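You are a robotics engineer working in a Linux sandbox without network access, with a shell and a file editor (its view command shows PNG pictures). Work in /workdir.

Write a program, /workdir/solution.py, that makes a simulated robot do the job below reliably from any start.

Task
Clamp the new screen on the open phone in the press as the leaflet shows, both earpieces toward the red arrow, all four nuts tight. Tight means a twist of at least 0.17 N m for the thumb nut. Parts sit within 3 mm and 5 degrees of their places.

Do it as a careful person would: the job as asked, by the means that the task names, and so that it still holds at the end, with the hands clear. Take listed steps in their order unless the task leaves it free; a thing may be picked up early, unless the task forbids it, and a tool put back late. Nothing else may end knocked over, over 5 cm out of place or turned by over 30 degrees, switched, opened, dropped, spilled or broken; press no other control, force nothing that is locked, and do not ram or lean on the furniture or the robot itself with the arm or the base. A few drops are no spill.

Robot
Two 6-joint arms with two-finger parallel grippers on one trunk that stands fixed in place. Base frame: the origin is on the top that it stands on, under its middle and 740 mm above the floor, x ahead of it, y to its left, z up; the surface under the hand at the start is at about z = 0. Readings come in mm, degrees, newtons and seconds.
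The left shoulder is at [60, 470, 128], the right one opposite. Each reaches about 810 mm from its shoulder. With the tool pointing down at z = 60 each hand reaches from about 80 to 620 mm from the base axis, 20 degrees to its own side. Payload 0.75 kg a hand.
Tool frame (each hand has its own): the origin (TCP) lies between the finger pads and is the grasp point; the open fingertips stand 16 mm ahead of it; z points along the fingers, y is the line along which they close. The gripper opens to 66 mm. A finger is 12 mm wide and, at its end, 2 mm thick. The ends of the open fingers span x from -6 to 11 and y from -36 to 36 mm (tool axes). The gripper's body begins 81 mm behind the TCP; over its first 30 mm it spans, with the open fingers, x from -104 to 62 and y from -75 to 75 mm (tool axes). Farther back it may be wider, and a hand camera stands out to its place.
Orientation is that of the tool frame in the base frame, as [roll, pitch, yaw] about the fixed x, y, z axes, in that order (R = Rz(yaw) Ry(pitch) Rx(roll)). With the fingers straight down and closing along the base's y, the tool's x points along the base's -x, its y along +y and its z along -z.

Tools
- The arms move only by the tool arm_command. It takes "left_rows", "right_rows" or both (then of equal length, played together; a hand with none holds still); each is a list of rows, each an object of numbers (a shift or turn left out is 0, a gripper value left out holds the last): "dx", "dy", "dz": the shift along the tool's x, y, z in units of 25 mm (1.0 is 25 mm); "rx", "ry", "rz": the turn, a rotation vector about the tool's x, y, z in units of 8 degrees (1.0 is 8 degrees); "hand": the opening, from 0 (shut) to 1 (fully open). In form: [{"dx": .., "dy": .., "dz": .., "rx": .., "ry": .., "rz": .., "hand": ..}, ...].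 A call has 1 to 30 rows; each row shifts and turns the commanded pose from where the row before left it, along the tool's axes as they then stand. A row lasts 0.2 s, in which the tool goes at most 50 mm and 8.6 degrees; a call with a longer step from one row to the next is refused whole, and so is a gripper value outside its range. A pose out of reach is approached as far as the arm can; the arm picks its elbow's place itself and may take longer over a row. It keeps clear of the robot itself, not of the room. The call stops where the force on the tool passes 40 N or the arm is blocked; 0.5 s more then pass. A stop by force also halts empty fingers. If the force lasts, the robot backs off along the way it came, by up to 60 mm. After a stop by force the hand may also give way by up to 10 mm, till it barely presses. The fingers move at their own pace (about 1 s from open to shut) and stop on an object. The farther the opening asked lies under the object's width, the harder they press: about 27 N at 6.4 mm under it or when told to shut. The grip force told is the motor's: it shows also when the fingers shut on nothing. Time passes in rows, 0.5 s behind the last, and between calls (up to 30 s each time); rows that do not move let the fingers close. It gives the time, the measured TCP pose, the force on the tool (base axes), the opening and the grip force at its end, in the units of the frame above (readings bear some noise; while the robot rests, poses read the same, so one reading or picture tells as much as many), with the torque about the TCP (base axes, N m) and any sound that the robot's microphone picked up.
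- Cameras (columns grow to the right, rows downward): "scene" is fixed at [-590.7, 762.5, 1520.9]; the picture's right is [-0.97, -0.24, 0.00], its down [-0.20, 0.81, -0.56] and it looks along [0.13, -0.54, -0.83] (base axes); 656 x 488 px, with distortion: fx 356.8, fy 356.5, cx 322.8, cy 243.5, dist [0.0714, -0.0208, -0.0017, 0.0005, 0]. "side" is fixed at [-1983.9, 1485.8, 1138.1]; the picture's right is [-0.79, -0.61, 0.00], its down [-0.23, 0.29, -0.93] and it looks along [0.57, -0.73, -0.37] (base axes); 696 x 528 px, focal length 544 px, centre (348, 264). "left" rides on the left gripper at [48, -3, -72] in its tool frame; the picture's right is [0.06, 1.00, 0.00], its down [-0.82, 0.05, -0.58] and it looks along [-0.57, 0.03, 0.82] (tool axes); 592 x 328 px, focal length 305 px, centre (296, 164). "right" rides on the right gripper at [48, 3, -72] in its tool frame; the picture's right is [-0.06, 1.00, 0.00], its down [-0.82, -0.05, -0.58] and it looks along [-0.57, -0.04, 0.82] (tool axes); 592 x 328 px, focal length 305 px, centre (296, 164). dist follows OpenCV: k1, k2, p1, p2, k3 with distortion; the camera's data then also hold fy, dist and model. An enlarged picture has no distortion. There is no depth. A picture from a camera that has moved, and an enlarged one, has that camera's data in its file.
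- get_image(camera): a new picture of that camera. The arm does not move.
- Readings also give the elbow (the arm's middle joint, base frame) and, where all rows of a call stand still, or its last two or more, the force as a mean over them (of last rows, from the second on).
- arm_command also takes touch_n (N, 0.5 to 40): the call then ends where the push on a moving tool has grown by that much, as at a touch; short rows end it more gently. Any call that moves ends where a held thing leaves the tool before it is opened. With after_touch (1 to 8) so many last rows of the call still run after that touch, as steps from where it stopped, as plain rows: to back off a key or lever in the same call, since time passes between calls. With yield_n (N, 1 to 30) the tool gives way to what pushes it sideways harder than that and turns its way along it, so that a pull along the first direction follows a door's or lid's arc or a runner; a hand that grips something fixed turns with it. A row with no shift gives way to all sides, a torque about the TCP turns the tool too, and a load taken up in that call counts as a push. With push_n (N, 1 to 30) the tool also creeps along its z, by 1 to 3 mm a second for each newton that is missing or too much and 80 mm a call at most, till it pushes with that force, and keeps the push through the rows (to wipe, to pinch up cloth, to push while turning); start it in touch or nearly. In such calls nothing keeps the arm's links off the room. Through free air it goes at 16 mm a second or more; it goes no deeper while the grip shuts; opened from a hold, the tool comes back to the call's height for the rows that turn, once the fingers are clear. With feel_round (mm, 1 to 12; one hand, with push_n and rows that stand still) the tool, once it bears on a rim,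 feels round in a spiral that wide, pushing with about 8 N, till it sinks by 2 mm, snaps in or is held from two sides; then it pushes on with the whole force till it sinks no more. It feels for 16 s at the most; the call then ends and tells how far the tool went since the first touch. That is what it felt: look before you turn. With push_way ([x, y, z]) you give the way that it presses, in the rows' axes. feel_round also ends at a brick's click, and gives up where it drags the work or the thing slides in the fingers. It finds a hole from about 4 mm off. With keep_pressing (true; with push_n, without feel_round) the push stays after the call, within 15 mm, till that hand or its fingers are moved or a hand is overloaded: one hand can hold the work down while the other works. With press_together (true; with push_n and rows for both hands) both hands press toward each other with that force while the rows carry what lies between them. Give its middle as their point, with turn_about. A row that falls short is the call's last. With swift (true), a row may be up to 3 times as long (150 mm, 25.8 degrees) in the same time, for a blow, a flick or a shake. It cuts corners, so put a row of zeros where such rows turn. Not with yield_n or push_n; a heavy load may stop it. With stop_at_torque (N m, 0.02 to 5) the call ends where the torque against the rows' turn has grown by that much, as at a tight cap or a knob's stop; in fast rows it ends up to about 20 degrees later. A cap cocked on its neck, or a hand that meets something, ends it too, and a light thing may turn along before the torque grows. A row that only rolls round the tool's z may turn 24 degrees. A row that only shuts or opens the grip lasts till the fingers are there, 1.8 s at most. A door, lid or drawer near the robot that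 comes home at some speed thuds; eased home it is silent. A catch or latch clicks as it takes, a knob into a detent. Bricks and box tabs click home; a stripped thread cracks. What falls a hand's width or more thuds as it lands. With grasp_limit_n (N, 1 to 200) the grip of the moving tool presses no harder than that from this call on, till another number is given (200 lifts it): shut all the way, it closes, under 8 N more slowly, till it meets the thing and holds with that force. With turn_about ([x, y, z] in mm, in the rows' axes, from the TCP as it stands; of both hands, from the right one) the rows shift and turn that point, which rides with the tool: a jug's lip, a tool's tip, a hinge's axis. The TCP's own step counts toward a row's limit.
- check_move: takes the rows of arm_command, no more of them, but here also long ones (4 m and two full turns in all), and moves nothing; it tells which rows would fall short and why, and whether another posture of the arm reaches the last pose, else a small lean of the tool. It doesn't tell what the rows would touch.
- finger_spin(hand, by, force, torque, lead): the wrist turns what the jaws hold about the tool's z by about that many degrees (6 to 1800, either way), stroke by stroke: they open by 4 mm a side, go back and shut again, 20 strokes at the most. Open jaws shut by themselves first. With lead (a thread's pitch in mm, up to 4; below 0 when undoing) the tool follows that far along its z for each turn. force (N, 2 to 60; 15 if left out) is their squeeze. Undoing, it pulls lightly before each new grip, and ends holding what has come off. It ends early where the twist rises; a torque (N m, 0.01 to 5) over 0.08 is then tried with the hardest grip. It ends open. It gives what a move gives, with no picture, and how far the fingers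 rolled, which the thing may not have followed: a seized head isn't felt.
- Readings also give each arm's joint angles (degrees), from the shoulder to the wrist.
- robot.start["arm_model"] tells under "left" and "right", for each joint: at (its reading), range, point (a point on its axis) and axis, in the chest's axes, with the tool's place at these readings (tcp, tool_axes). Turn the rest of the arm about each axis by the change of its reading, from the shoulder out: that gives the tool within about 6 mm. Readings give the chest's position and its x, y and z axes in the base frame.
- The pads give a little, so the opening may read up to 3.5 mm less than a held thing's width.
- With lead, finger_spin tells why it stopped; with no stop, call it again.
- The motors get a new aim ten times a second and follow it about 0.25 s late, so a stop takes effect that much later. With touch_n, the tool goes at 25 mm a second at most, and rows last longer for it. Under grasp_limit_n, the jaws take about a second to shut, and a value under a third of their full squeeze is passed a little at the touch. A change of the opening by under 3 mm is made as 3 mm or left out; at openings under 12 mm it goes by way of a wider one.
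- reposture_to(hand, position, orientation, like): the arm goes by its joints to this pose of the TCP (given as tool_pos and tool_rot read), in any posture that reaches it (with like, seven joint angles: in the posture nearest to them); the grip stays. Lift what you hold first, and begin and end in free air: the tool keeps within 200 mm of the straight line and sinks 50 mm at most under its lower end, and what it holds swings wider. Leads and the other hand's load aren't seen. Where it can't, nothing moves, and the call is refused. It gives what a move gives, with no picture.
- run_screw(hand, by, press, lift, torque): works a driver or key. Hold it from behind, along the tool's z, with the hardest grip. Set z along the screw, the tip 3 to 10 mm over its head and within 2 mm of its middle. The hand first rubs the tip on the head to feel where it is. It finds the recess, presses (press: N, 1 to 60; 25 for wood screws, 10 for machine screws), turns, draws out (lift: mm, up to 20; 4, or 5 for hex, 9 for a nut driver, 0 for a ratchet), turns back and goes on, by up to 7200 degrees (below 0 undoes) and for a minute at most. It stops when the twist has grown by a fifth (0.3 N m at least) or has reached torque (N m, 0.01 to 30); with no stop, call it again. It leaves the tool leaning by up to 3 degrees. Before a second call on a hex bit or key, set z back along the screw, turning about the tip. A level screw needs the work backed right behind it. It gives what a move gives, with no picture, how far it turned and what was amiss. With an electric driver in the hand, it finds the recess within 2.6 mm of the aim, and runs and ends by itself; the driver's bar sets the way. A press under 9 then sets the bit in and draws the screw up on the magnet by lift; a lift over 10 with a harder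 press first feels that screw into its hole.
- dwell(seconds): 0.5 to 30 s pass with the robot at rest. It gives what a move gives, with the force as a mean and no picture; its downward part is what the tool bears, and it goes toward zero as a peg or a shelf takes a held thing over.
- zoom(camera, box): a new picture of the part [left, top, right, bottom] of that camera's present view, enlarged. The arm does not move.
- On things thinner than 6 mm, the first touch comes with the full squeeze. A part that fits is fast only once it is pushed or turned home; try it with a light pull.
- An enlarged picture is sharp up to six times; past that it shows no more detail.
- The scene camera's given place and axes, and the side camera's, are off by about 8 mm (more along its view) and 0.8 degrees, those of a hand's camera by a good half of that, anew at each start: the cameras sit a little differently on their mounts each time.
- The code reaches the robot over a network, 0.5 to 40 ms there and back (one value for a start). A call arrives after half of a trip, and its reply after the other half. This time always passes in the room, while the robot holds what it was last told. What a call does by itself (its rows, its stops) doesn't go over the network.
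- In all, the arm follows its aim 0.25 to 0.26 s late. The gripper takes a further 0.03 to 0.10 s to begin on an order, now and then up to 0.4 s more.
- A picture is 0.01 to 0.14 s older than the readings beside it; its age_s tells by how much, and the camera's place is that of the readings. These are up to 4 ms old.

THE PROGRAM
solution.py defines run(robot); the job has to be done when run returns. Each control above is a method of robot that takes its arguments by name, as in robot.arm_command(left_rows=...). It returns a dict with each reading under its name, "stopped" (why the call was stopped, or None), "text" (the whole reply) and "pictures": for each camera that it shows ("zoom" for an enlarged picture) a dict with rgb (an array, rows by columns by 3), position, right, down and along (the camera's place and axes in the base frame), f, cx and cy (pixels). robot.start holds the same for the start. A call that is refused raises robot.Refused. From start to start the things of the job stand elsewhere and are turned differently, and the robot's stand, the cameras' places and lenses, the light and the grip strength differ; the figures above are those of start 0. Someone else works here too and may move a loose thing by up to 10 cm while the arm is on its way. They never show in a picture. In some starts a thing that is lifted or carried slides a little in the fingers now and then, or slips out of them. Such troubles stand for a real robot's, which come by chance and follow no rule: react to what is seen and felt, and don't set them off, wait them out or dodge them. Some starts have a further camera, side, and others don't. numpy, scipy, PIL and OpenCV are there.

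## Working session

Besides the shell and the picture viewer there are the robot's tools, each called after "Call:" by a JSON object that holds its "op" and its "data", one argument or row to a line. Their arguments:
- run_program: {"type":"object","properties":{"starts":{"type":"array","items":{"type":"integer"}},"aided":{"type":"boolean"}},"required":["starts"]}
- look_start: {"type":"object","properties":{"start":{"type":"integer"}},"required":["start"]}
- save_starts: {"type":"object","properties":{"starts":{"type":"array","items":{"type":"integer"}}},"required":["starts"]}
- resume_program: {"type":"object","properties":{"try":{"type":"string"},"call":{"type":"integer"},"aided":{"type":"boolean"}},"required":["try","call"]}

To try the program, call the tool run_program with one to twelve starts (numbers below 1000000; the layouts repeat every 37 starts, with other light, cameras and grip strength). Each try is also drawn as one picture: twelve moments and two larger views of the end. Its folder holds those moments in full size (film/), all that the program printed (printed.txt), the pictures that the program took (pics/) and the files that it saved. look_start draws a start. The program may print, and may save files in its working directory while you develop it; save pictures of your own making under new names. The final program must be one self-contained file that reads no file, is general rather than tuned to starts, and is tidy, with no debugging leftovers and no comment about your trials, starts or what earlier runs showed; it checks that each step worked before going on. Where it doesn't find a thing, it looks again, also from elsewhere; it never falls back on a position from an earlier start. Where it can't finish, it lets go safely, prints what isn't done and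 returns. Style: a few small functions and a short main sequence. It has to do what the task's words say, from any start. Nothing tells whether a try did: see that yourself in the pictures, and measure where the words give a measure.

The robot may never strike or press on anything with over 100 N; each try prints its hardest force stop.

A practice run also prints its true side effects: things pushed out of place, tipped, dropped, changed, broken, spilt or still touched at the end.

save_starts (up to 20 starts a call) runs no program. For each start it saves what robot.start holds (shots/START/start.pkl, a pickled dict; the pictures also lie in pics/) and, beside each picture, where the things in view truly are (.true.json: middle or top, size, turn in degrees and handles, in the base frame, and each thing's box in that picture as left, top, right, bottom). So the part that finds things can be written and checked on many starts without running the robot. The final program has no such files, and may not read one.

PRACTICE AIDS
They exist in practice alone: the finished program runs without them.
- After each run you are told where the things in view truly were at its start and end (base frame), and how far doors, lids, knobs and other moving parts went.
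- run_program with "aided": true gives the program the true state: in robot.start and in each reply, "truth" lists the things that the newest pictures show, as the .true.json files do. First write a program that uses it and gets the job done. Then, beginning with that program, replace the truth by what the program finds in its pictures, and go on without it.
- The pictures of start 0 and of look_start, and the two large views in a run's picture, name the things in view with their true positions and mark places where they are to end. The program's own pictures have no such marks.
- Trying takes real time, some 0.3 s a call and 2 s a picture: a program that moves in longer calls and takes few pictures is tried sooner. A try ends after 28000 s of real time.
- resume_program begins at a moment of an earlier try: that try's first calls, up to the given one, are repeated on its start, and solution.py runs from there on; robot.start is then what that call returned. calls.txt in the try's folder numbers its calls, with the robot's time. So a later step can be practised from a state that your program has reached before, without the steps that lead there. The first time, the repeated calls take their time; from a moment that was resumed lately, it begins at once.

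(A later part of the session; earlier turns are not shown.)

Call:
{"op": "run_program", "data": {
  "starts": [6,18,2],
  "aided": true
}}

```text
start 6: the program ran to its end; ended at 1786 s after 879 calls; force stops 1, the hardest at 41 N; side effects: none; picture: runs/014_start6/film.png
truly, at the start (base frame, mm): press bed middle [258.0, 274.0, 18.0], turned 0.0 degrees; open phone middle [180.0, 164.0, 18.0], turned -90.0 degrees; new screen middle [258.0, 164.0, 15.0], turned -90.0 degrees; press pad middle [336.0, 164.0, 18.0], turned -90.0 degrees; pressure plate middle [185.0, -240.0, 4.0], turned 118.0 degrees; guide pin middle [348.0, -224.0, 26.0], turned 90.0 degrees; guide pin middle [348.0, -262.0, 26.0], turned 90.0 degrees; guide pin middle [348.0, -300.0, 26.0], turned 90.0 degrees; guide pin middle [348.0, -338.0, 26.0], turned 90.0 degrees; clamp bar middle [333.0, -37.0, 5.0], turned -42.0 degrees; clamp bar middle [182.0, -368.0, 5.0], turned 103.0 degrees; thumb nut middle [327.0, -440.0, 7.0], turned 105.0 degrees; thumb nut middle [98.0, -189.0, 7.0], turned -138.0 degrees; thumb nut middle [278.0, -399.0, 7.0], turned 71.0 degrees; thumb nut middle [363.0, -45.0, 7.0], turned -170.0 degrees; leaflet middle [487.0, -56.0, 133.0], turned -90.0 degrees
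truly, at the end (base frame, mm): press bed middle [218.0, -56.0, 22.0], turned -90.0 degrees; open phone middle [223.0, -85.0, 45.0], turned 73.0 degrees; new screen middle [217.0, -78.0, 47.0], turned 79.0 degrees; press pad middle [217.0, -74.0, 53.0], turned -96.0 degrees; pressure plate middle [214.0, -27.0, 51.0], turned 88.0 degrees; guide pin middle [234.0, 11.0, 28.0], turned -165.0 degrees; guide pin middle [221.0, -129.0, 23.0], turned 70.0 degrees; clamp bar middle [186.0, 14.0, 40.0], turned 177.0 degrees; clamp bar middle [190.0, -61.0, 59.0], turned 170.0 degrees; thumb nut middle [185.0, -18.0, 75.0], turned 101.0 degrees; thumb nut middle [251.0, -18.0, 75.0], turned 16.0 degrees; thumb nut middle [185.0, -94.0, 74.0], turned -145.0 degrees; thumb nut middle [256.0, -140.0, 25.0], turned -78.0 degrees

start 18: the program ran to its end; ended at 1283 s after 776 calls; force stops 1, the hardest at 40 N; side effects: none; picture: runs/014_start18/film.png
truly, at the start (base frame, mm): press bed middle [258.0, 374.0, 18.0], turned 0.0 degrees; open phone middle [180.0, 264.0, 18.0], turned -90.0 degrees; new screen middle [258.0, 264.0, 15.0], turned -90.0 degrees; press pad middle [336.0, 264.0, 18.0], turned -90.0 degrees; pressure plate middle [350.0, -369.0, 4.0], turned 98.0 degrees; guide pin middle [348.0, -124.0, 26.0], turned 90.0 degrees; guide pin middle [348.0, -162.0, 26.0], turned 90.0 degrees; guide pin middle [348.0, -200.0, 26.0], turned 90.0 degrees; guide pin middle [348.0, -238.0, 26.0], turned 90.0 degrees; clamp bar middle [87.0, -145.0, 5.0], turned -52.0 degrees; clamp bar middle [185.0, -338.0, 5.0], turned 167.0 degrees; thumb nut middle [108.0, -58.0, 7.0], turned 12.0 degrees; thumb nut middle [241.0, -273.0, 7.0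], turned -69.0 degrees; thumb nut middle [213.0, -110.0, 7.0], turned -78.0 degrees; thumb nut middle [325.0, -86.0, 7.0], turned 94.0 degrees; leaflet middle [481.0, 38.0, 133.0], turned -89.0 degrees
truly, at the end (base frame, mm): press bed middle [218.0, 41.0, 28.0], turned -90.0 degrees; open phone middle [218.0, 47.0, 35.0], turned 90.0 degrees; new screen middle [218.0, 47.0, 41.0], turned 90.0 degrees; press pad middle [218.0, 45.0, 46.0], turned -91.0 degrees; pressure plate middle [218.0, 50.0, 54.0], turned 89.0 degrees; guide pin middle [202.0, 113.0, 29.0], turned 105.0 degrees; guide pin middle [232.0, 113.0, 28.0], turned 105.0 degrees; guide pin middle [201.0, -13.0, 23.0], turned 176.0 degrees; guide pin middle [232.0, -25.0, 29.0], turned 135.0 degrees; clamp bar middle [219.0, 82.0, 60.0], turned -90.0 degrees; clamp bar middle [217.0, 7.0, 66.0], turned 90.0 degrees; thumb nut middle [185.0, 82.0, 74.0], turned -122.0 degrees; thumb nut middle [374.0, 5.0, 12.0], turned 40.0 degrees; thumb nut middle [325.0, -86.0, 7.0], turned 94.0 degrees

start 2: the program ran to its end; ended at 1642 s after 801 calls; force stops 8, the hardest at 40 N; side effects: none; picture: runs/014_start2/film.png
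truly, at the start (base frame, mm): press bed middle [439.0, 272.0, 17.0], turned -2.0 degrees; open phone middle [330.0, 163.0, 18.0], turned -91.0 degrees; new screen middle [408.0, 164.0, 15.0], turned -90.0 degrees; press pad middle [486.0, 164.0, 18.0], turned -90.0 degrees; pressure plate middle [210.0, -110.0, 4.0], turned -174.0 degrees; guide pin middle [498.0, -224.0, 26.0], turned 90.0 degrees; guide pin middle [498.0, -262.0, 26.0], turned 90.0 degrees; guide pin middle [498.0, -300.0, 26.0], turned 90.0 degrees; guide pin middle [498.0, -338.0, 26.0], turned 90.0 degrees; clamp bar middle [297.0, -334.0, 5.0], turned 157.0 degrees; clamp bar middle [366.0, -190.0, 5.0], turned 119.0 degrees; thumb nut middle [206.0, -236.0, 7.0], turned -147.0 degrees; thumb nut middle [410.0, -445.0, 7.0], turned 12.0 degrees; thumb nut middle [360.0, -324.0, 7.0], turned -94.0 degrees; leaflet middle [637.0, -56.0, 133.0], turned -90.0 degrees
truly, at the end (base frame, mm): press bed middle [368.0, -56.0, 22.0], turned 89.0 degrees; open phone middle [368.0, -58.0, 30.0], turned 89.0 degrees; new screen middle [408.0, 164.0, 15.0], turned -90.0 degrees; press pad middle [368.0, -54.0, 38.0], turned -91.0 degrees; pressure plate middle [368.0, -57.0, 46.0], turned -90.0 degrees; guide pin middle [351.0, -125.0, 31.0], turned 105.0 degrees; guide pin middle [382.0, -124.0, 28.0], turned 105.0 degrees; clamp bar middle [368.0, -18.0, 55.0], turned 90.0 degrees; clamp bar middle [373.0, -248.0, 5.0], turned 129.0 degrees; thumb nut middle [335.0, -18.0, 75.0], turned 59.0 degrees; thumb nut middle [405.0, -154.0, 25.0], turned -170.0 degrees; thumb nut middle [401.0, -18.0, 74.0], turned 120.0 degrees; thumb nut middle [335.0, -94.0, 74.0], turned 85.0 degrees
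```

```bash
cd /workdir; grep -v hover runs/014_start6/out.txt | cut -c1-260 | head -150
```

```text
fingers True 7 58.8
fingers True 8 114.3
calibration [ 6.6  -5.08  0.21  1.33  1.09 -0.1  -6.06 -0.76  0.88  2.   -1.97 -1.5   0.43  0.18  0.12 -0.11  1.78  1.18  1.86 -0.08  0.37 -4.22 -0.17  1.64  0.44 -2.83 -7.68  0.31 -0.06 -0.56  0.11 -1.76  0.72] cost 62.13151376869077 135
[221.6  -60.08  18.     0.     0.    90.21] [215. -55.  18.]
  src guide pin [-0.73  3.74 -2.16  0.75 -0.06 -0.01] z 45.8 0.82
pick guide pin right grip [ -0.   -1.5  -5.6  -0.   -0.  -90. ] 22.0 [ 37.59  12.71 109.95   6.67  57.66  37.7 ] [71.44 32.65 76.11  6.06 71.02 11.67] 131.2
  down [ 0.15  0.75 -0.15]
  shut 8.8 [-0.04  0.47 -0.82]
  hold over [-0.07 -0.13 -0.49 -0.86  0.07  0.  ] 0.92 33.0 [0.06 0.53 0.7  0.38 0.13 3.  ] abs [  1.34  -0.07  -5.93   0.76  -0.65 -90.  ] 8.8
  press [ 0.28 -0.8  -0.33  0.02 -0.01 -0.08] 0.7 51.0
  probe 0 [-0.22 -0.88  8.05] gate 12 [-0.1, 4.6, 6.0]
  seat [-0.23 -2.44 -0.87] [3.7, 11.0, 14.6]
  more [-0.32 -2.49 -0.87] [1.0, 3.3, 13.6]
  hold seated [ 0.8  -0.14 -0.14 -0.34  1.46  0.12] 0.26 10.0 [0.12 0.73 0.93 1.26 0.24 3.  ] abs [  1.2    0.73  -5.8    2.18   0.23 -90.11] 8.8
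  dst guide pin [-0.97 -0.15  1.22 -0.   -0.5   0.  ] z 51.2 0.71
  src guide pin [-0.6   3.98 -2.25  0.91 -0.06 -0.01] z 45.8 0.73
pick guide pin right grip [ -0.   -1.5  -5.6  -0.   -0.  -90. ] 22.0 [ 32.82   9.21 115.19   6.74  56.1   32.89] [ 68.4   34.51  72.81   6.06  72.46 -21.36] 186.0
  down [-0.46  1.1   1.4 ]
  shut 8.8 [-0.11  0.81  1.11]
  hold over [ 0.02 -0.58 -0.99 -0.97  0.34  0.13] 0.89 34.0 [0.05 0.5  0.68 0.36 0.13 3.  ] abs [  0.77   0.02  -3.5    0.83  -0.29 -90.13] 8.8
  press [-0.16 -0.77 -0.15  0.01 -0.   -0.02] 0.61 51.0
  probe 0 [-0.58 -0.88  7.46] gate 12 [1.9, 4.4, 6.6]
  seat [-0.62 -1.24 -0.64] [2.3, 7.3, 11.5]
  more [-0.62 -1.24 -0.64] [-2.8, -7.8, 8.5]
  hold seated [-0.02 -0.52 -0.82  2.14 -0.21 -0.05] 0.37 15.0 [0.06 0.58 0.8  0.96 0.23 3.  ] abs [  0.24  -0.01  -2.69  -1.01   1.22 -90.07] 8.8
  dst guide pin [-1.5   0.75  0.08 -0.05 -0.61 -0.  ] z 50.1 0.74
  src guide pin [-0.84  4.11 -2.27  0.76 -0.19  0.01] z 45.7 0.8
pick guide pin right grip [  0.75  -1.3   -5.6   -0.    -0.   -60.  ] 22.0 [ 27.55   5.97 119.82   6.71  54.56  -2.4 ] [ 65.4   11.32 111.09   6.06  57.37 -24.37] 236.9
  down [0.76 1.34 0.18]
  shut 8.8 [ 0.55  1.33 -0.32]
  hold over [ 0.34 -0.46 -0.91 -0.94 -0.07  0.02] 0.89 32.0 [0.24 0.39 0.65 0.29 0.21 3.  ] abs [  2.09   0.06  -5.     0.95  -0.79 -60.02] 8.8
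  press [ 0.22  0.71 -0.68  0.02 -0.04  0.01] 0.69 70.0
  probe 0 [ 0.71 -0.72  7.14] gate 12 [0.0, 2.9, 7.3]
  seat [ 0.82 -0.88 -0.56] [-0.2, 3.5, 12.5]
  more [ 0.98 -1.09 -0.67] [0.6, 1.8, 13.3]
  hold seated [ 0.18 -0.49 -0.61  0.48 -0.02  0.  ] 0.53 19.0 [0.28 0.44 0.77 0.77 0.5  3.  ] abs [  1.57  -0.03  -4.4    0.51  -0.56 -60.03] 8.8
  dst guide pin [ 0.05  0.04  0.27  0.39 -0.59  0.01] z 50.3 0.75
  src guide pin [-0.79  4.7  -2.92  0.85 -0.33 -0.01] z 45.1 0.79
pick guide pin right grip [  0.75  -1.3   -5.6   -0.    -0.   -60.  ] 22.0 [ 21.53   3.34 123.6    6.85  53.5   -8.5 ] [ 61.44  13.3  108.1    6.06  58.37 -28.32] 286.4
  down [ 0.62 -0.11  0.57]
  shut 8.8 [ 0.1  -0.21 -0.72]
  hold over [-0.02 -0.26  0.11 -0.98 -0.7   0.09] 0.88 30.0 [0.24 0.39 0.63 0.27 0.21 3.  ] abs [  1.31  -0.15  -6.42   0.68  -1.41 -60.09] 8.8
  press [-0.08  0.6  -0.43  0.01 -0.   -0.01] 0.61 58.0
  probe 0 [ 0.53 -0.19  6.85] gate 12 [1.1, 2.5, 7.3]
  seat [ 0.96 -0.79 -0.26] [1.0, 2.9, 14.6]
  more [ 0.87 -0.84 -0.26] [0.4, 0.4, 13.6]
  hold seated [ 0.32 -0.61 -0.66  0.07  0.23  0.02] 0.47 16.0 [0.27 0.44 0.72 0.8  0.44 3.  ] abs [  0.6   -0.17  -5.78   0.73  -1.17 -60.11] 8.8
  dst guide pin [-0.09  0.36  0.02  0.25 -0.68  0.01] z 50.0 0.74
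  src bed [-5.99  1.54 -1.21  0.96  0.23  0.16] z 20.8 0.89
pick bed left grip [ 1.5  0.   9.6  0.  -0.   0. ] 66 [-46.91   0.06 131.08   4.89  49.58 -47.3 ] [-74.9   46.76  53.67   4.22  79.45  15.1 ] 341.9
  down [ 0.01  0.38 -0.47]
  shut 55.6 [-0.07  0.47 -1.25]
  hold over [ 3.82  0.43 -3.18 -1.4  -0.03  0.24] 0.97 64.0 [0.4  0.08 0.15 0.44 0.25 0.08] abs [-2.44  0.43 11.51  1.4  -0.27 -0.23] 55.6
  press [-0.07 -0.08 -0.03  0.    0.01 -0.01] 0.38 37.0
  probe 0 [ 0.42  0.26 49.86] gate 52.4 [2.8, -15.1, 3.5]
  seat [ 3.28  1.57 11.93] [4.9, -13.7, 22.4]
  more [ 3.82  1.88 12.04] [-5.7, 20.0, 3.9]
  hold seated [-0.54 -0.34 -1.8  -0.19  1.83  4.08] 0.3 20.0 [2.   0.54 1.34 2.92 2.18 0.57] abs [-1.91  0.04 13.3   1.6   1.61 -4.29] 55.6
  dst bed [-1.16  1.25 -0.1  -1.84 -0.01 -0.02] z 25.9 0.72
  src phone [-1.13 -4.44 -1.29 -0.64 -0.29  0.16] z 20.7 0.78
pick phone left grip [ 1.5  0.   9.6  0.  -0.   0. ] 66 [-69.91   7.73 120.77   3.32  51.35  20.71] [ -74.82   45.59   54.31    4.22   79.98 -164.81] 398.4
  down [-0.   -0.35 -0.29]
  shut 57.4 [ 0.19 -0.15 -0.69]
  hold over [ 0.22  0.26 -0.68  0.17 -1.14 -0.03] 0.91 59.0 [0.36 0.09 0.14 0.47 0.24 0.08] abs [ 1.33  0.26  9.6  -0.17 -1.72  0.03] 57.4
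  press [-0.18  0.17 -0.06  0.    0.01 -0.06] 0.32 40.0
  probe 0 [-1.71 -0.98 47.82] gate 44.4 [-2.1, 8.9, 0.7]
  probe 1 [-0.7  -0.89 47.99] gate 44.4 [-4.0, 12.9, -1.1]
  probe 2 [-0.46 -0.73 50.13] gate 44.4 [-3.0, 5.7, 1.5]
  probe 3 [-1.58 -0.78 49.72] gate 44.4 [1.2, -0.6, 4.2]
  probe 4 [-2.03 -0.96 41.29] gate 44.4 [-1.7, 7.1, 1.9]
  seat [-8.28 -0.6   4.91] [2.9, -12.6, 18.3]
  more [-9.72 -0.44  4.82] [-2.9, 12.1, 11.3]
  hold seated [ 2.81  0.41 -6.85  0.39  0.04 -0.99] 0.33 23.0 [1.72 0.19 0.6  0.66 1.01 0.33] abs [-1.69  0.68 16.37 -0.58 -1.68  1.01] 57.4
  dst phone [ 6.3  -2.24 -0.72 -0.67 -1.96  1.77] z 33.3 0.27
  src screen [-1.79 -4.63 -0.29 -1.27  0.05  0.24] z 16.2 0.9
pick screen left grip [ -1.5   0.   13.4   0.   -0.  180. ] 66 [ -58.11   13.3   112.73    2.96   54.6  -147.39] [-74.9   46.07  52.1    4.22  81.71  15.1 ] 518.4
  down [ 1.91 -1.8  -4.11]
  shut 57.0 [ 1.7  -1.96 -4.73]
  hold over [ 3.39  0.31 -2.8   0.79 -4.35 -0.58] 0.47 29.0 [1.84 0.2  0.48 1.16 0.95 0.26] abs [   3.1    -0.31   11.46   -8.01    1.24 -179.24] 57.0
  press [ 0.18 -0.06 -0.17  0.   -0.   -0.01] 0.19 18.0
  probe 0 [-1.4  -0.71 24.79] gate 36.4 [0.8, -1.6, 5.4]
  seat [-8.54 -0.37 13.17] [-0.7, -0.1, 21.4]
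  more [-10.37  -0.38  13.3 ] [-2.8, 6.1, 12.8]
  hold seated [ 4.84  1.43 -7.24  1.65  1.56 -1.14] 0.28 18.0 [1.81 0.34 0.48 2.64 1.89 0.41] abs [   8.57   -1.78   18.22   -5.54    3.89 -178.25] 57.0
  dst screen [-2.93 -1.87  3.33 -0.14  1.46 -0.41] z 40.3 0.3
  src pad [-2.4  -4.76 -1.27 -1.4   0.17  0.14] z 20.7 0.95
pick pad left grip [ 1.5  0.  12.6  0.  -0.   0. ] 66 [-49.38  20.86  99.95   3.16  60.13  41.24] [-74.9   45.79  51.24   4.22  82.85  15.1 ] 577.8
  down [ 2.94 -1.64 -2.04]
  shut 55.3 [ 2.89 -1.59 -3.3 ]
  hold over [-3.32  0.28 -3.61 -0.08 -0.67  0.55] 0.51 30.0 [1.05 0.28 0.71 1.62 1.02 0.27] abs [ 6.14  0.28 13.08  0.09 -1.74 -0.54] 55.3
  press [-0.03 -0.49 -0.08 -0.    0.   -0.01] 0.15 14.0
  probe 0 [ 4.84  3.61 38.4 ] gate 33.4 [0.7, -6.5, 6.0]
  probe 1 [ 4.17  1.67 32.07] gate 33.4 [-5.7, 23.0, -3.1]
  probe 2 [ 5.74  1.31 36.85] gate 33.4 [-1.7, 2.9, 3.4]
  probe 3 [ 5.8   2.1  34.54] gate 33.4 [1.7, -7.2, 6.2]
  probe 4 [ 5.67  1.77 33.71] gate 33.4 [1.1, -3.8, 4.3]
  probe 5 [ 6.49  1.17 33.23] gate 33.4 [1.8, -7.4, 6.2]
STOP clock: 664.5
left_tool_pos: [210.2, -81.0, 51.4]
left_tool_rot: [176.1, -2.5, 85.8]
left_contact_force: [0.8, -14.3, 3.0]
left_ft_torque: [-0.36, -0.03, -0.34]
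left_opening: 20.3
left_finger_force: 19.9
left_joint angles: [76.3, 53.0, 0.0, 39.1, -4.5, 89.2, -17.9]
left_elbow: [125.0, 202.0, 261.0]
right_tool_pos: [314.1, -454.8, 237.0]
right_tool_rot: [174.0, 0.7, 179.8]
right_contact_force: [-0.3, -0.3, -0.1]
right_ft_torque: [-0.01, 0.0, 0.01]
right_opening: 66.1
right_finger_force: 0.0
right_joint angles: [-1.3, -20.3, 0.0, 109.2, 6.0, 90.5, -1.1]
right_elbow: [12.2, -469.1, 430.1]
left joints allow a turn about the tool's z of: [150.0, -190.0]
chest position: [0.0, 0.0, 127.9]
chest axes: [[1.0, 0.0, 0.0], [0.0, 1.0, 0.0], [0.0, 0.0, 1.0]]
stopped in row 15 (left hand): the held thing left the tool; the commanded pose is now the measured one
  seat [14.42 -7.28 -7.55] [0.8, -14.3, 3.0]
  more [14.95 -9.02 -7.48] [6.3, -33.6, 1.6]
  hold seated [-1.67  3.39 -3.08  0.1   0.19  0.22] 0.0 0.0 [2. 2. 2. 3. 3. 3.] abs [ 7.74  3.64 16.21 -0.01 -1.55 -0.77] 17.8
  dst pad [ 0.37  1.24  1.59 -0.3   1.27 -0.35] z 46.6 0.07
  src pressure plate [ 3.22  4.03 -1.74 -0.52 -0.61  0.31] z 6.3 0.72
pick pressure plate right grip [ 1.5  0.  12.6  0.  -0.   0. ] 66 [ 59.29  -4.01 138.29   6.39  44.73 -58.81] [ 67.13  20.49  92.26   6.06  67.02 -22.64] 698.7
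  down [ 1.48  1.12 -0.62]
  shut 57.7 [ 1.43  1.   -1.04]
  hold over [ 0.49 -0.09  0.17  0.13  0.73 -0.29] 0.76 51.0 [0.51 0.1  0.16 0.43 0.33 0.12] abs [ 1.13 -0.09 11.39 -0.13  0.39  0.29] 57.7
  press [ 0.02 -0.09  0.13 -0.   -0.    0.04] 0.28 37.0
  probe 0 [-1.84 -8.22 23.59] gate 25.4 [5.3, 2.5, 11.5]
  probe 1 [ 0.94 -1.2  23.49] gate 25.4 [1.6, 4.8, 15.5]
  probe 2 [ 0.62  1.39 22.55] gate 25.4 [0.5, 4.0, 12.1]
STOP clock: 748.1
left_tool_pos: [318.1, 478.4, 232.8]
left_tool_rot: [176.1, 0.5, 179.8]
left_contact_force: [-0.4, 0.7, 0.8]
left_ft_torque: [0.03, 0.14, 0.02]
left_opening: 64.8
left_finger_force: 0.1
left_joint angles: [1.2, -19.4, 0.0, 109.1, -3.9, 89.9, 0.9]
left_elbow: [16.9, 471.1, 431.1]
right_tool_pos: [210.9, -54.5, 92.1]
right_tool_rot: [175.3, 4.9, -92.0]
right_contact_force: [-2.3, -3.6, 0.7]
right_ft_torque: [0.23, -0.39, 0.01]
right_opening: 57.4
right_finger_force: 19.7
right_joint angles: [67.3, 18.2, 0.0, 92.1, 6.7, 67.0, -23.5]
right_elbow: [118.0, -331.9, 395.0]
right joints allow a turn about the tool's z of: [190.0, -150.0]
chest position: [0.0, 0.0, 127.9]
```

```bash
cd /workdir; ls -la --time-style=full-iso runs/014_start6 solution.py | head -20; sed -n 1,110p runs/014_start6/out.txt | grep -E "hover|pick|probe" | cut -c1-120; grep -E "SPIN|FEEL" -A0 runs/014_start*/out.txt | cut -c1-100 | head -5; grep -E -A22 "SPIN" runs/014_start2/out.txt | head -60
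```

```text
-rw-r--r-- 1 agent agent 44666 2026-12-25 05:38:07.890576873 +0000 solution.py

runs/014_start6:
total 75812
drwxr-xr-x  4 agent agent     4096 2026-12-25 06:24:31.294678604 +0000 .
drwxr-xr-x 31 agent agent     4096 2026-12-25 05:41:07.330583431 +0000 ..
-rw-r--r--  1 agent agent    20388 1970-01-01 00:00:00.000000000 +0000 calls.txt
drwxr-xr-x  2 agent agent     4096 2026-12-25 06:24:31.142678598 +0000 film
-rw-r--r--  1 agent agent  1128599 1970-01-01 00:00:00.000000000 +0000 film.png
-rw-r--r--  1 agent agent 76361918 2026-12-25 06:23:32.966676472 +0000 log.pkl
-rw-r--r--  1 agent agent    39354 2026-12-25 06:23:27.046676256 +0000 out.txt
drwxr-xr-x  2 agent agent    12288 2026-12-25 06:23:27.019152215 +0000 pics
-rw-r--r--  1 agent agent        0 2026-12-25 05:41:06.616205365 +0000 printed.txt
-rw-r--r--  1 agent agent    44666 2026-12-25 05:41:06.019625750 +0000 solution.py
pick guide pin right grip [ -0.   -1.5  -5.6  -0.   -0.  -90. ] 22.0 [ 37.59  12.71 109.95   6.67  57.66  37.7 ] [71.44 
   hover [-0.29  0.07  0.44] lead [-0.2   0.05  0.31] [ 0.   -0.1   0.45]
   hover [ 0.15 -0.92  0.4 ] lead [-0.1  -0.6   0.59] [-0.09  0.05  0.22]
   hover [-0.17 -0.75 -0.06] lead [-0.22 -1.12  0.55] [ 0.   -0.15  0.19]
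   hover [1.25 0.43 1.96] lead [ 0.66 -0.82  1.92] [-0.    0.24  0.3 ]
   hover [-0.94 -0.12 -0.84] lead [-0.   -0.91  1.33] [0.01 0.04 0.43]
   hover [ 0.41 -1.53 -0.61] lead [ 0.28 -1.97  0.9 ] [-0.09 -0.06  0.32]
   hover [-0.21  0.42 -0.63] lead [ 0.14 -1.68  0.46] [0.01 0.24 0.35]
  probe 0 [-0.22 -0.88  8.05] gate 12 [-0.1, 4.6, 6.0]
pick guide pin right grip [ -0.   -1.5  -5.6  -0.   -0.  -90. ] 22.0 [ 32.82   9.21 115.19   6.74  56.1   32.89] [ 68.4 
   hover [-0.27  0.36 -1.7 ] lead [-0.05 -1.43 -0.73] [ 0.03 -0.15  0.24]
   hover [ 0.52 -0.08  0.32] lead [ 0.32 -1.49 -0.51] [-0.11 -0.16  0.4 ]
   hover [0.44 1.27 0.88] lead [ 0.63 -0.6   0.1 ] [-0.04  0.03  0.23]
   hover [-0.88  0.16  0.3 ] lead [ 0.01 -0.49  0.31] [-0.04  0.16 -0.01]
   hover [-0.08 -0.07  0.25] lead [-0.04 -0.54  0.49] [-0.14 -0.05  0.06]
  probe 0 [-0.58 -0.88  7.46] gate 12 [1.9, 4.4, 6.6]
pick guide pin right grip [  0.75  -1.3   -5.6   -0.    -0.   -60.  ] 22.0 [ 27.55   5.97 119.82   6.71  54.56  -2.4 ] [
   hover [-0.4  -1.06 -1.92] lead [-0.32 -1.28 -0.86] [ 0.17 -0.01 -0.07]
   hover [-0.25 -0.74  0.54] lead [-0.5  -1.8  -0.48] [-0.06  0.07  0.3 ]
   hover [-0.33  1.51  0.42] lead [-0.73 -0.74 -0.19] [ 0.08 -0.08  0.23]
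   hover [ 1.64  0.06 -0.28] lead [ 0.42 -0.7  -0.39] [-0.29  0.21  0.29]
   hover [-0.17 -0.29  0.22] lead [ 0.3  -0.9  -0.23] [-0.2   0.13  0.27]
  probe 0 [ 0.71 -0.72  7.14] gate 12 [0.0, 2.9, 7.3]
pick guide pin right grip [  0.75  -1.3   -5.6   -0.    -0.   -60.  ] 22.0 [ 21.53   3.34 123.6    6.85  53.5   -8.5 ] [
   hover [-1.84 -0.78 -0.64] lead [-0.99 -1.45 -0.68] [0.12 0.02 0.09]
   hover [0.14 0.64 0.25] lead [-0.89 -1.   -0.5 ] [-0.   -0.06  0.06]
   hover [0.1  0.39 0.69] lead [-0.81 -0.72 -0.02] [-0.15  0.05  0.14]
  probe 0 [ 0.53 -0.19  6.85] gate 12 [1.1, 2.5, 7.3]
pick bed left grip [ 1.5  0.   9.6  0.  -0.   0. ] 66 [-46.91   0.06 131.08   4.89  49.58 -47.3 ] [-74.9   46.76  53.67 
   hover [-1.2  -0.95  0.22] lead [-0.84 -0.66  0.16] [-0.29  0.22  0.17]
   hover [ 0.39 -0.31  0.84] lead [-0.56 -0.88  0.74] [-0.22  0.02  0.25]
   hover [-0.21  0.83 -2.42] lead [-0.71 -0.3  -0.95] [-0.09 -0.1  -0.03]
   hover [ 0.05  0.19 -0.24] lead [-0.67 -0.16 -1.12] [ 0.01 -0.01  0.05]
  probe 0 [ 0.42  0.26 49.86] gate 52.4 [2.8, -15.1, 3.5]
pick phone left grip [ 1.5  0.   9.6  0.  -0.   0. ] 66 [-69.91   7.73 120.77   3.32  51.35  20.71] [ -74.82   45.59   5
   hover [-2.01 -0.25  1.58] lead [-2.07 -0.34 -0.01] [ 0.14  0.12 -0.06]
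   hover [ 0.64 -0.    0.73] lead [-1.62 -0.34  0.5 ] [-0.04  0.25  0.16]
   hover [-1.37  0.37 -0.66] lead [-2.58 -0.08  0.04] [ 0.18 -0.1   0.18]
   hover [-0.78  0.81 -1.77] lead [-3.13  0.48 -1.19] [ 0.18 -0.01  0.19]
   hover [-0.51 -0.57  4.55] lead [-3.48  0.08  1.99] [ 0.07 -0.51  0.15]
   hover [ 0.82 -0.8  -3.58] lead [-2.91 -0.48 -0.52] [ 0.07 -0.1   0.29]
   hover [0.87 0.21 3.37] lead [-2.3  -0.33  1.84] [-0.23 -0.41  0.07]
   hover [-1.16  1.12 -1.49] lead [-3.11  0.45  0.8 ] [ 0.08 -0.01  0.09]
   hover [ 0.07  0.59 -1.18] lead [-3.07  0.86 -0.03] [ 0.08 -0.11  0.19]
  probe 0 [-1.71 -0.98 47.82] gate 44.4 [-2.1, 8.9, 0.7]
   hover [ 0.29 -0.53  0.62] lead [-2.86  0.49  0.4 ] [ 0.08 -0.1   0.24]
   hover [-0.03  0.15 -1.5 ] lead [-2.88  0.6  -0.65] [0.08 0.09 0.16]
  probe 1 [-0.7  -0.89 47.99] gate 44.4 [-4.0, 12.9, -1.1]
   hover [ 0.58  0.72 -1.84] lead [-2.48  1.1  -1.94] [-0.01  0.29  0.04]
   hover [-0.99 -1.04  5.77] lead [-3.17  0.37  2.1 ] [ 0.07 -0.71  0.16]
   hover [ 1.33  1.27 -5.37] lead [-2.25  1.26 -1.66] [0.18 0.07 0.12]
   hover [-0.86 -1.23  4.51] lead [-2.85  0.4   1.5 ] [-0.02 -0.38  0.43]
   hover [-0.25  0.75 -2.3 ] lead [-3.02  0.93 -0.11] [0.08 0.09 0.18]
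   hover [ 0.07  0.35 -1.8 ] lead [-2.97  1.17 -1.37] [0.08 0.11 0.36]
   hover [-0.11  0.57  4.71] lead [-3.05  1.58  1.93] [-0.03 -0.4   0.26]
   hover [-0.44 -0.85 -3.82] lead [-3.36  0.98 -0.74] [ 0.27 -0.21  0.31]
runs/014_start18/out.txt:  FEEL clock: 867.6
--
runs/014_start18/out.txt:  SPIN clock: 894.1
--
runs/014_start18/out.txt:  SPIN clock: 955.0
  SPIN clock: 985.8
left_tool_pos: [327.9, 469.7, 234.1]
left_tool_rot: [177.7, 2.8, 179.0]
left_contact_force: [-0.5, 0.2, -0.3]
left_ft_torque: [0.03, 0.01, -0.02]
left_opening: 64.6
left_finger_force: 0.0
left_joint angles: [1.9, -19.0, 0.0, 108.6, -2.4, 87.8, 0.9]
left_elbow: [17.9, 471.1, 430.9]
right_tool_pos: [337.8, -22.2, 86.4]
right_tool_rot: [178.3, 3.4, 63.7]
right_contact_force: [-4.0, -5.7, -0.1]
right_ft_torque: [0.17, -0.06, -0.02]
right_opening: 24.3
right_finger_force: 13.0
right_join [-0.09 -0.06  6.2 ] 985.8
  SPIN clock: 1011.6
left_tool_pos: [327.9, 469.7, 234.1]
left_tool_rot: [177.7, 2.8, 179.0]
left_contact_force: [0.6, -0.4, -0.9]
left_ft_torque: [-0.02, -0.02, 0.03]
left_opening: 64.6
left_finger_force: 0.0
left_joint angles: [1.9, -19.0, 0.0, 108.6, -2.4, 87.8, 0.9]
left_elbow: [17.9, 471.1, 430.9]
right_tool_pos: [338.0, -22.1, 86.8]
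right_tool_rot: [179.2, 3.2, 63.3]
right_contact_force: [-8.0, -11.6, -0.3]
right_ft_torque: [0.16, -0.35, -0.05]
right_opening: 24.3
right_finger_force: 12.6
right_j [-0.33 -0.22  6.75] 1011.6
  SPIN clock: 1038.1
left_tool_pos: [327.9, 469.7, 234.1]
left_tool_rot: [177.7, 2.8, 179.0]
left_contact_force: [-0.2, 0.4, -0.7]
left_ft_torque: [-0.03, 0.0, 0.03]
left_opening: 64.6
left_finger_force: 0.1
left_joint angles: [1.9, -19.0, 0.0, 108.6, -2.4, 87.8, 0.9]
left_elbow: [17.9, 471.1, 430.9]
right_tool_pos: [338.0, -22.3, 86.8]
right_tool_rot: [-179.7, 2.8, 62.7]
right_contact_force: [-7.9, -10.9, -0.1]
right_ft_torque: [0.15, -0.4, 0.05]
right_opening: 24.3
right_finger_force: 12.7
right_join [-0.38 -0.1   6.95] 1038.1
  SPIN clock: 1064.6
left_tool_pos: [327.9, 469.7, 234.1]
left_tool_rot: [177.7, 2.8, 179.0]
left_contact_force: [-0.3, -0.8, 0.4]
left_ft_torque: [-0.01, -0.01, 0.01]
left_opening: 64.6
left_finger_force: 0.0
left_joint angles: [1.9, -19.0, 0.0, 108.6, -2.4, 87.8, 0.9]
left_elbow: [17.9, 471.1, 430.9]
right_tool_pos: [338.2, -22.4, 89.3]
right_tool_rot: [-179.2, 2.6, 62.4]
right_contact_force: [0.2, 3.5, -0.2]
```

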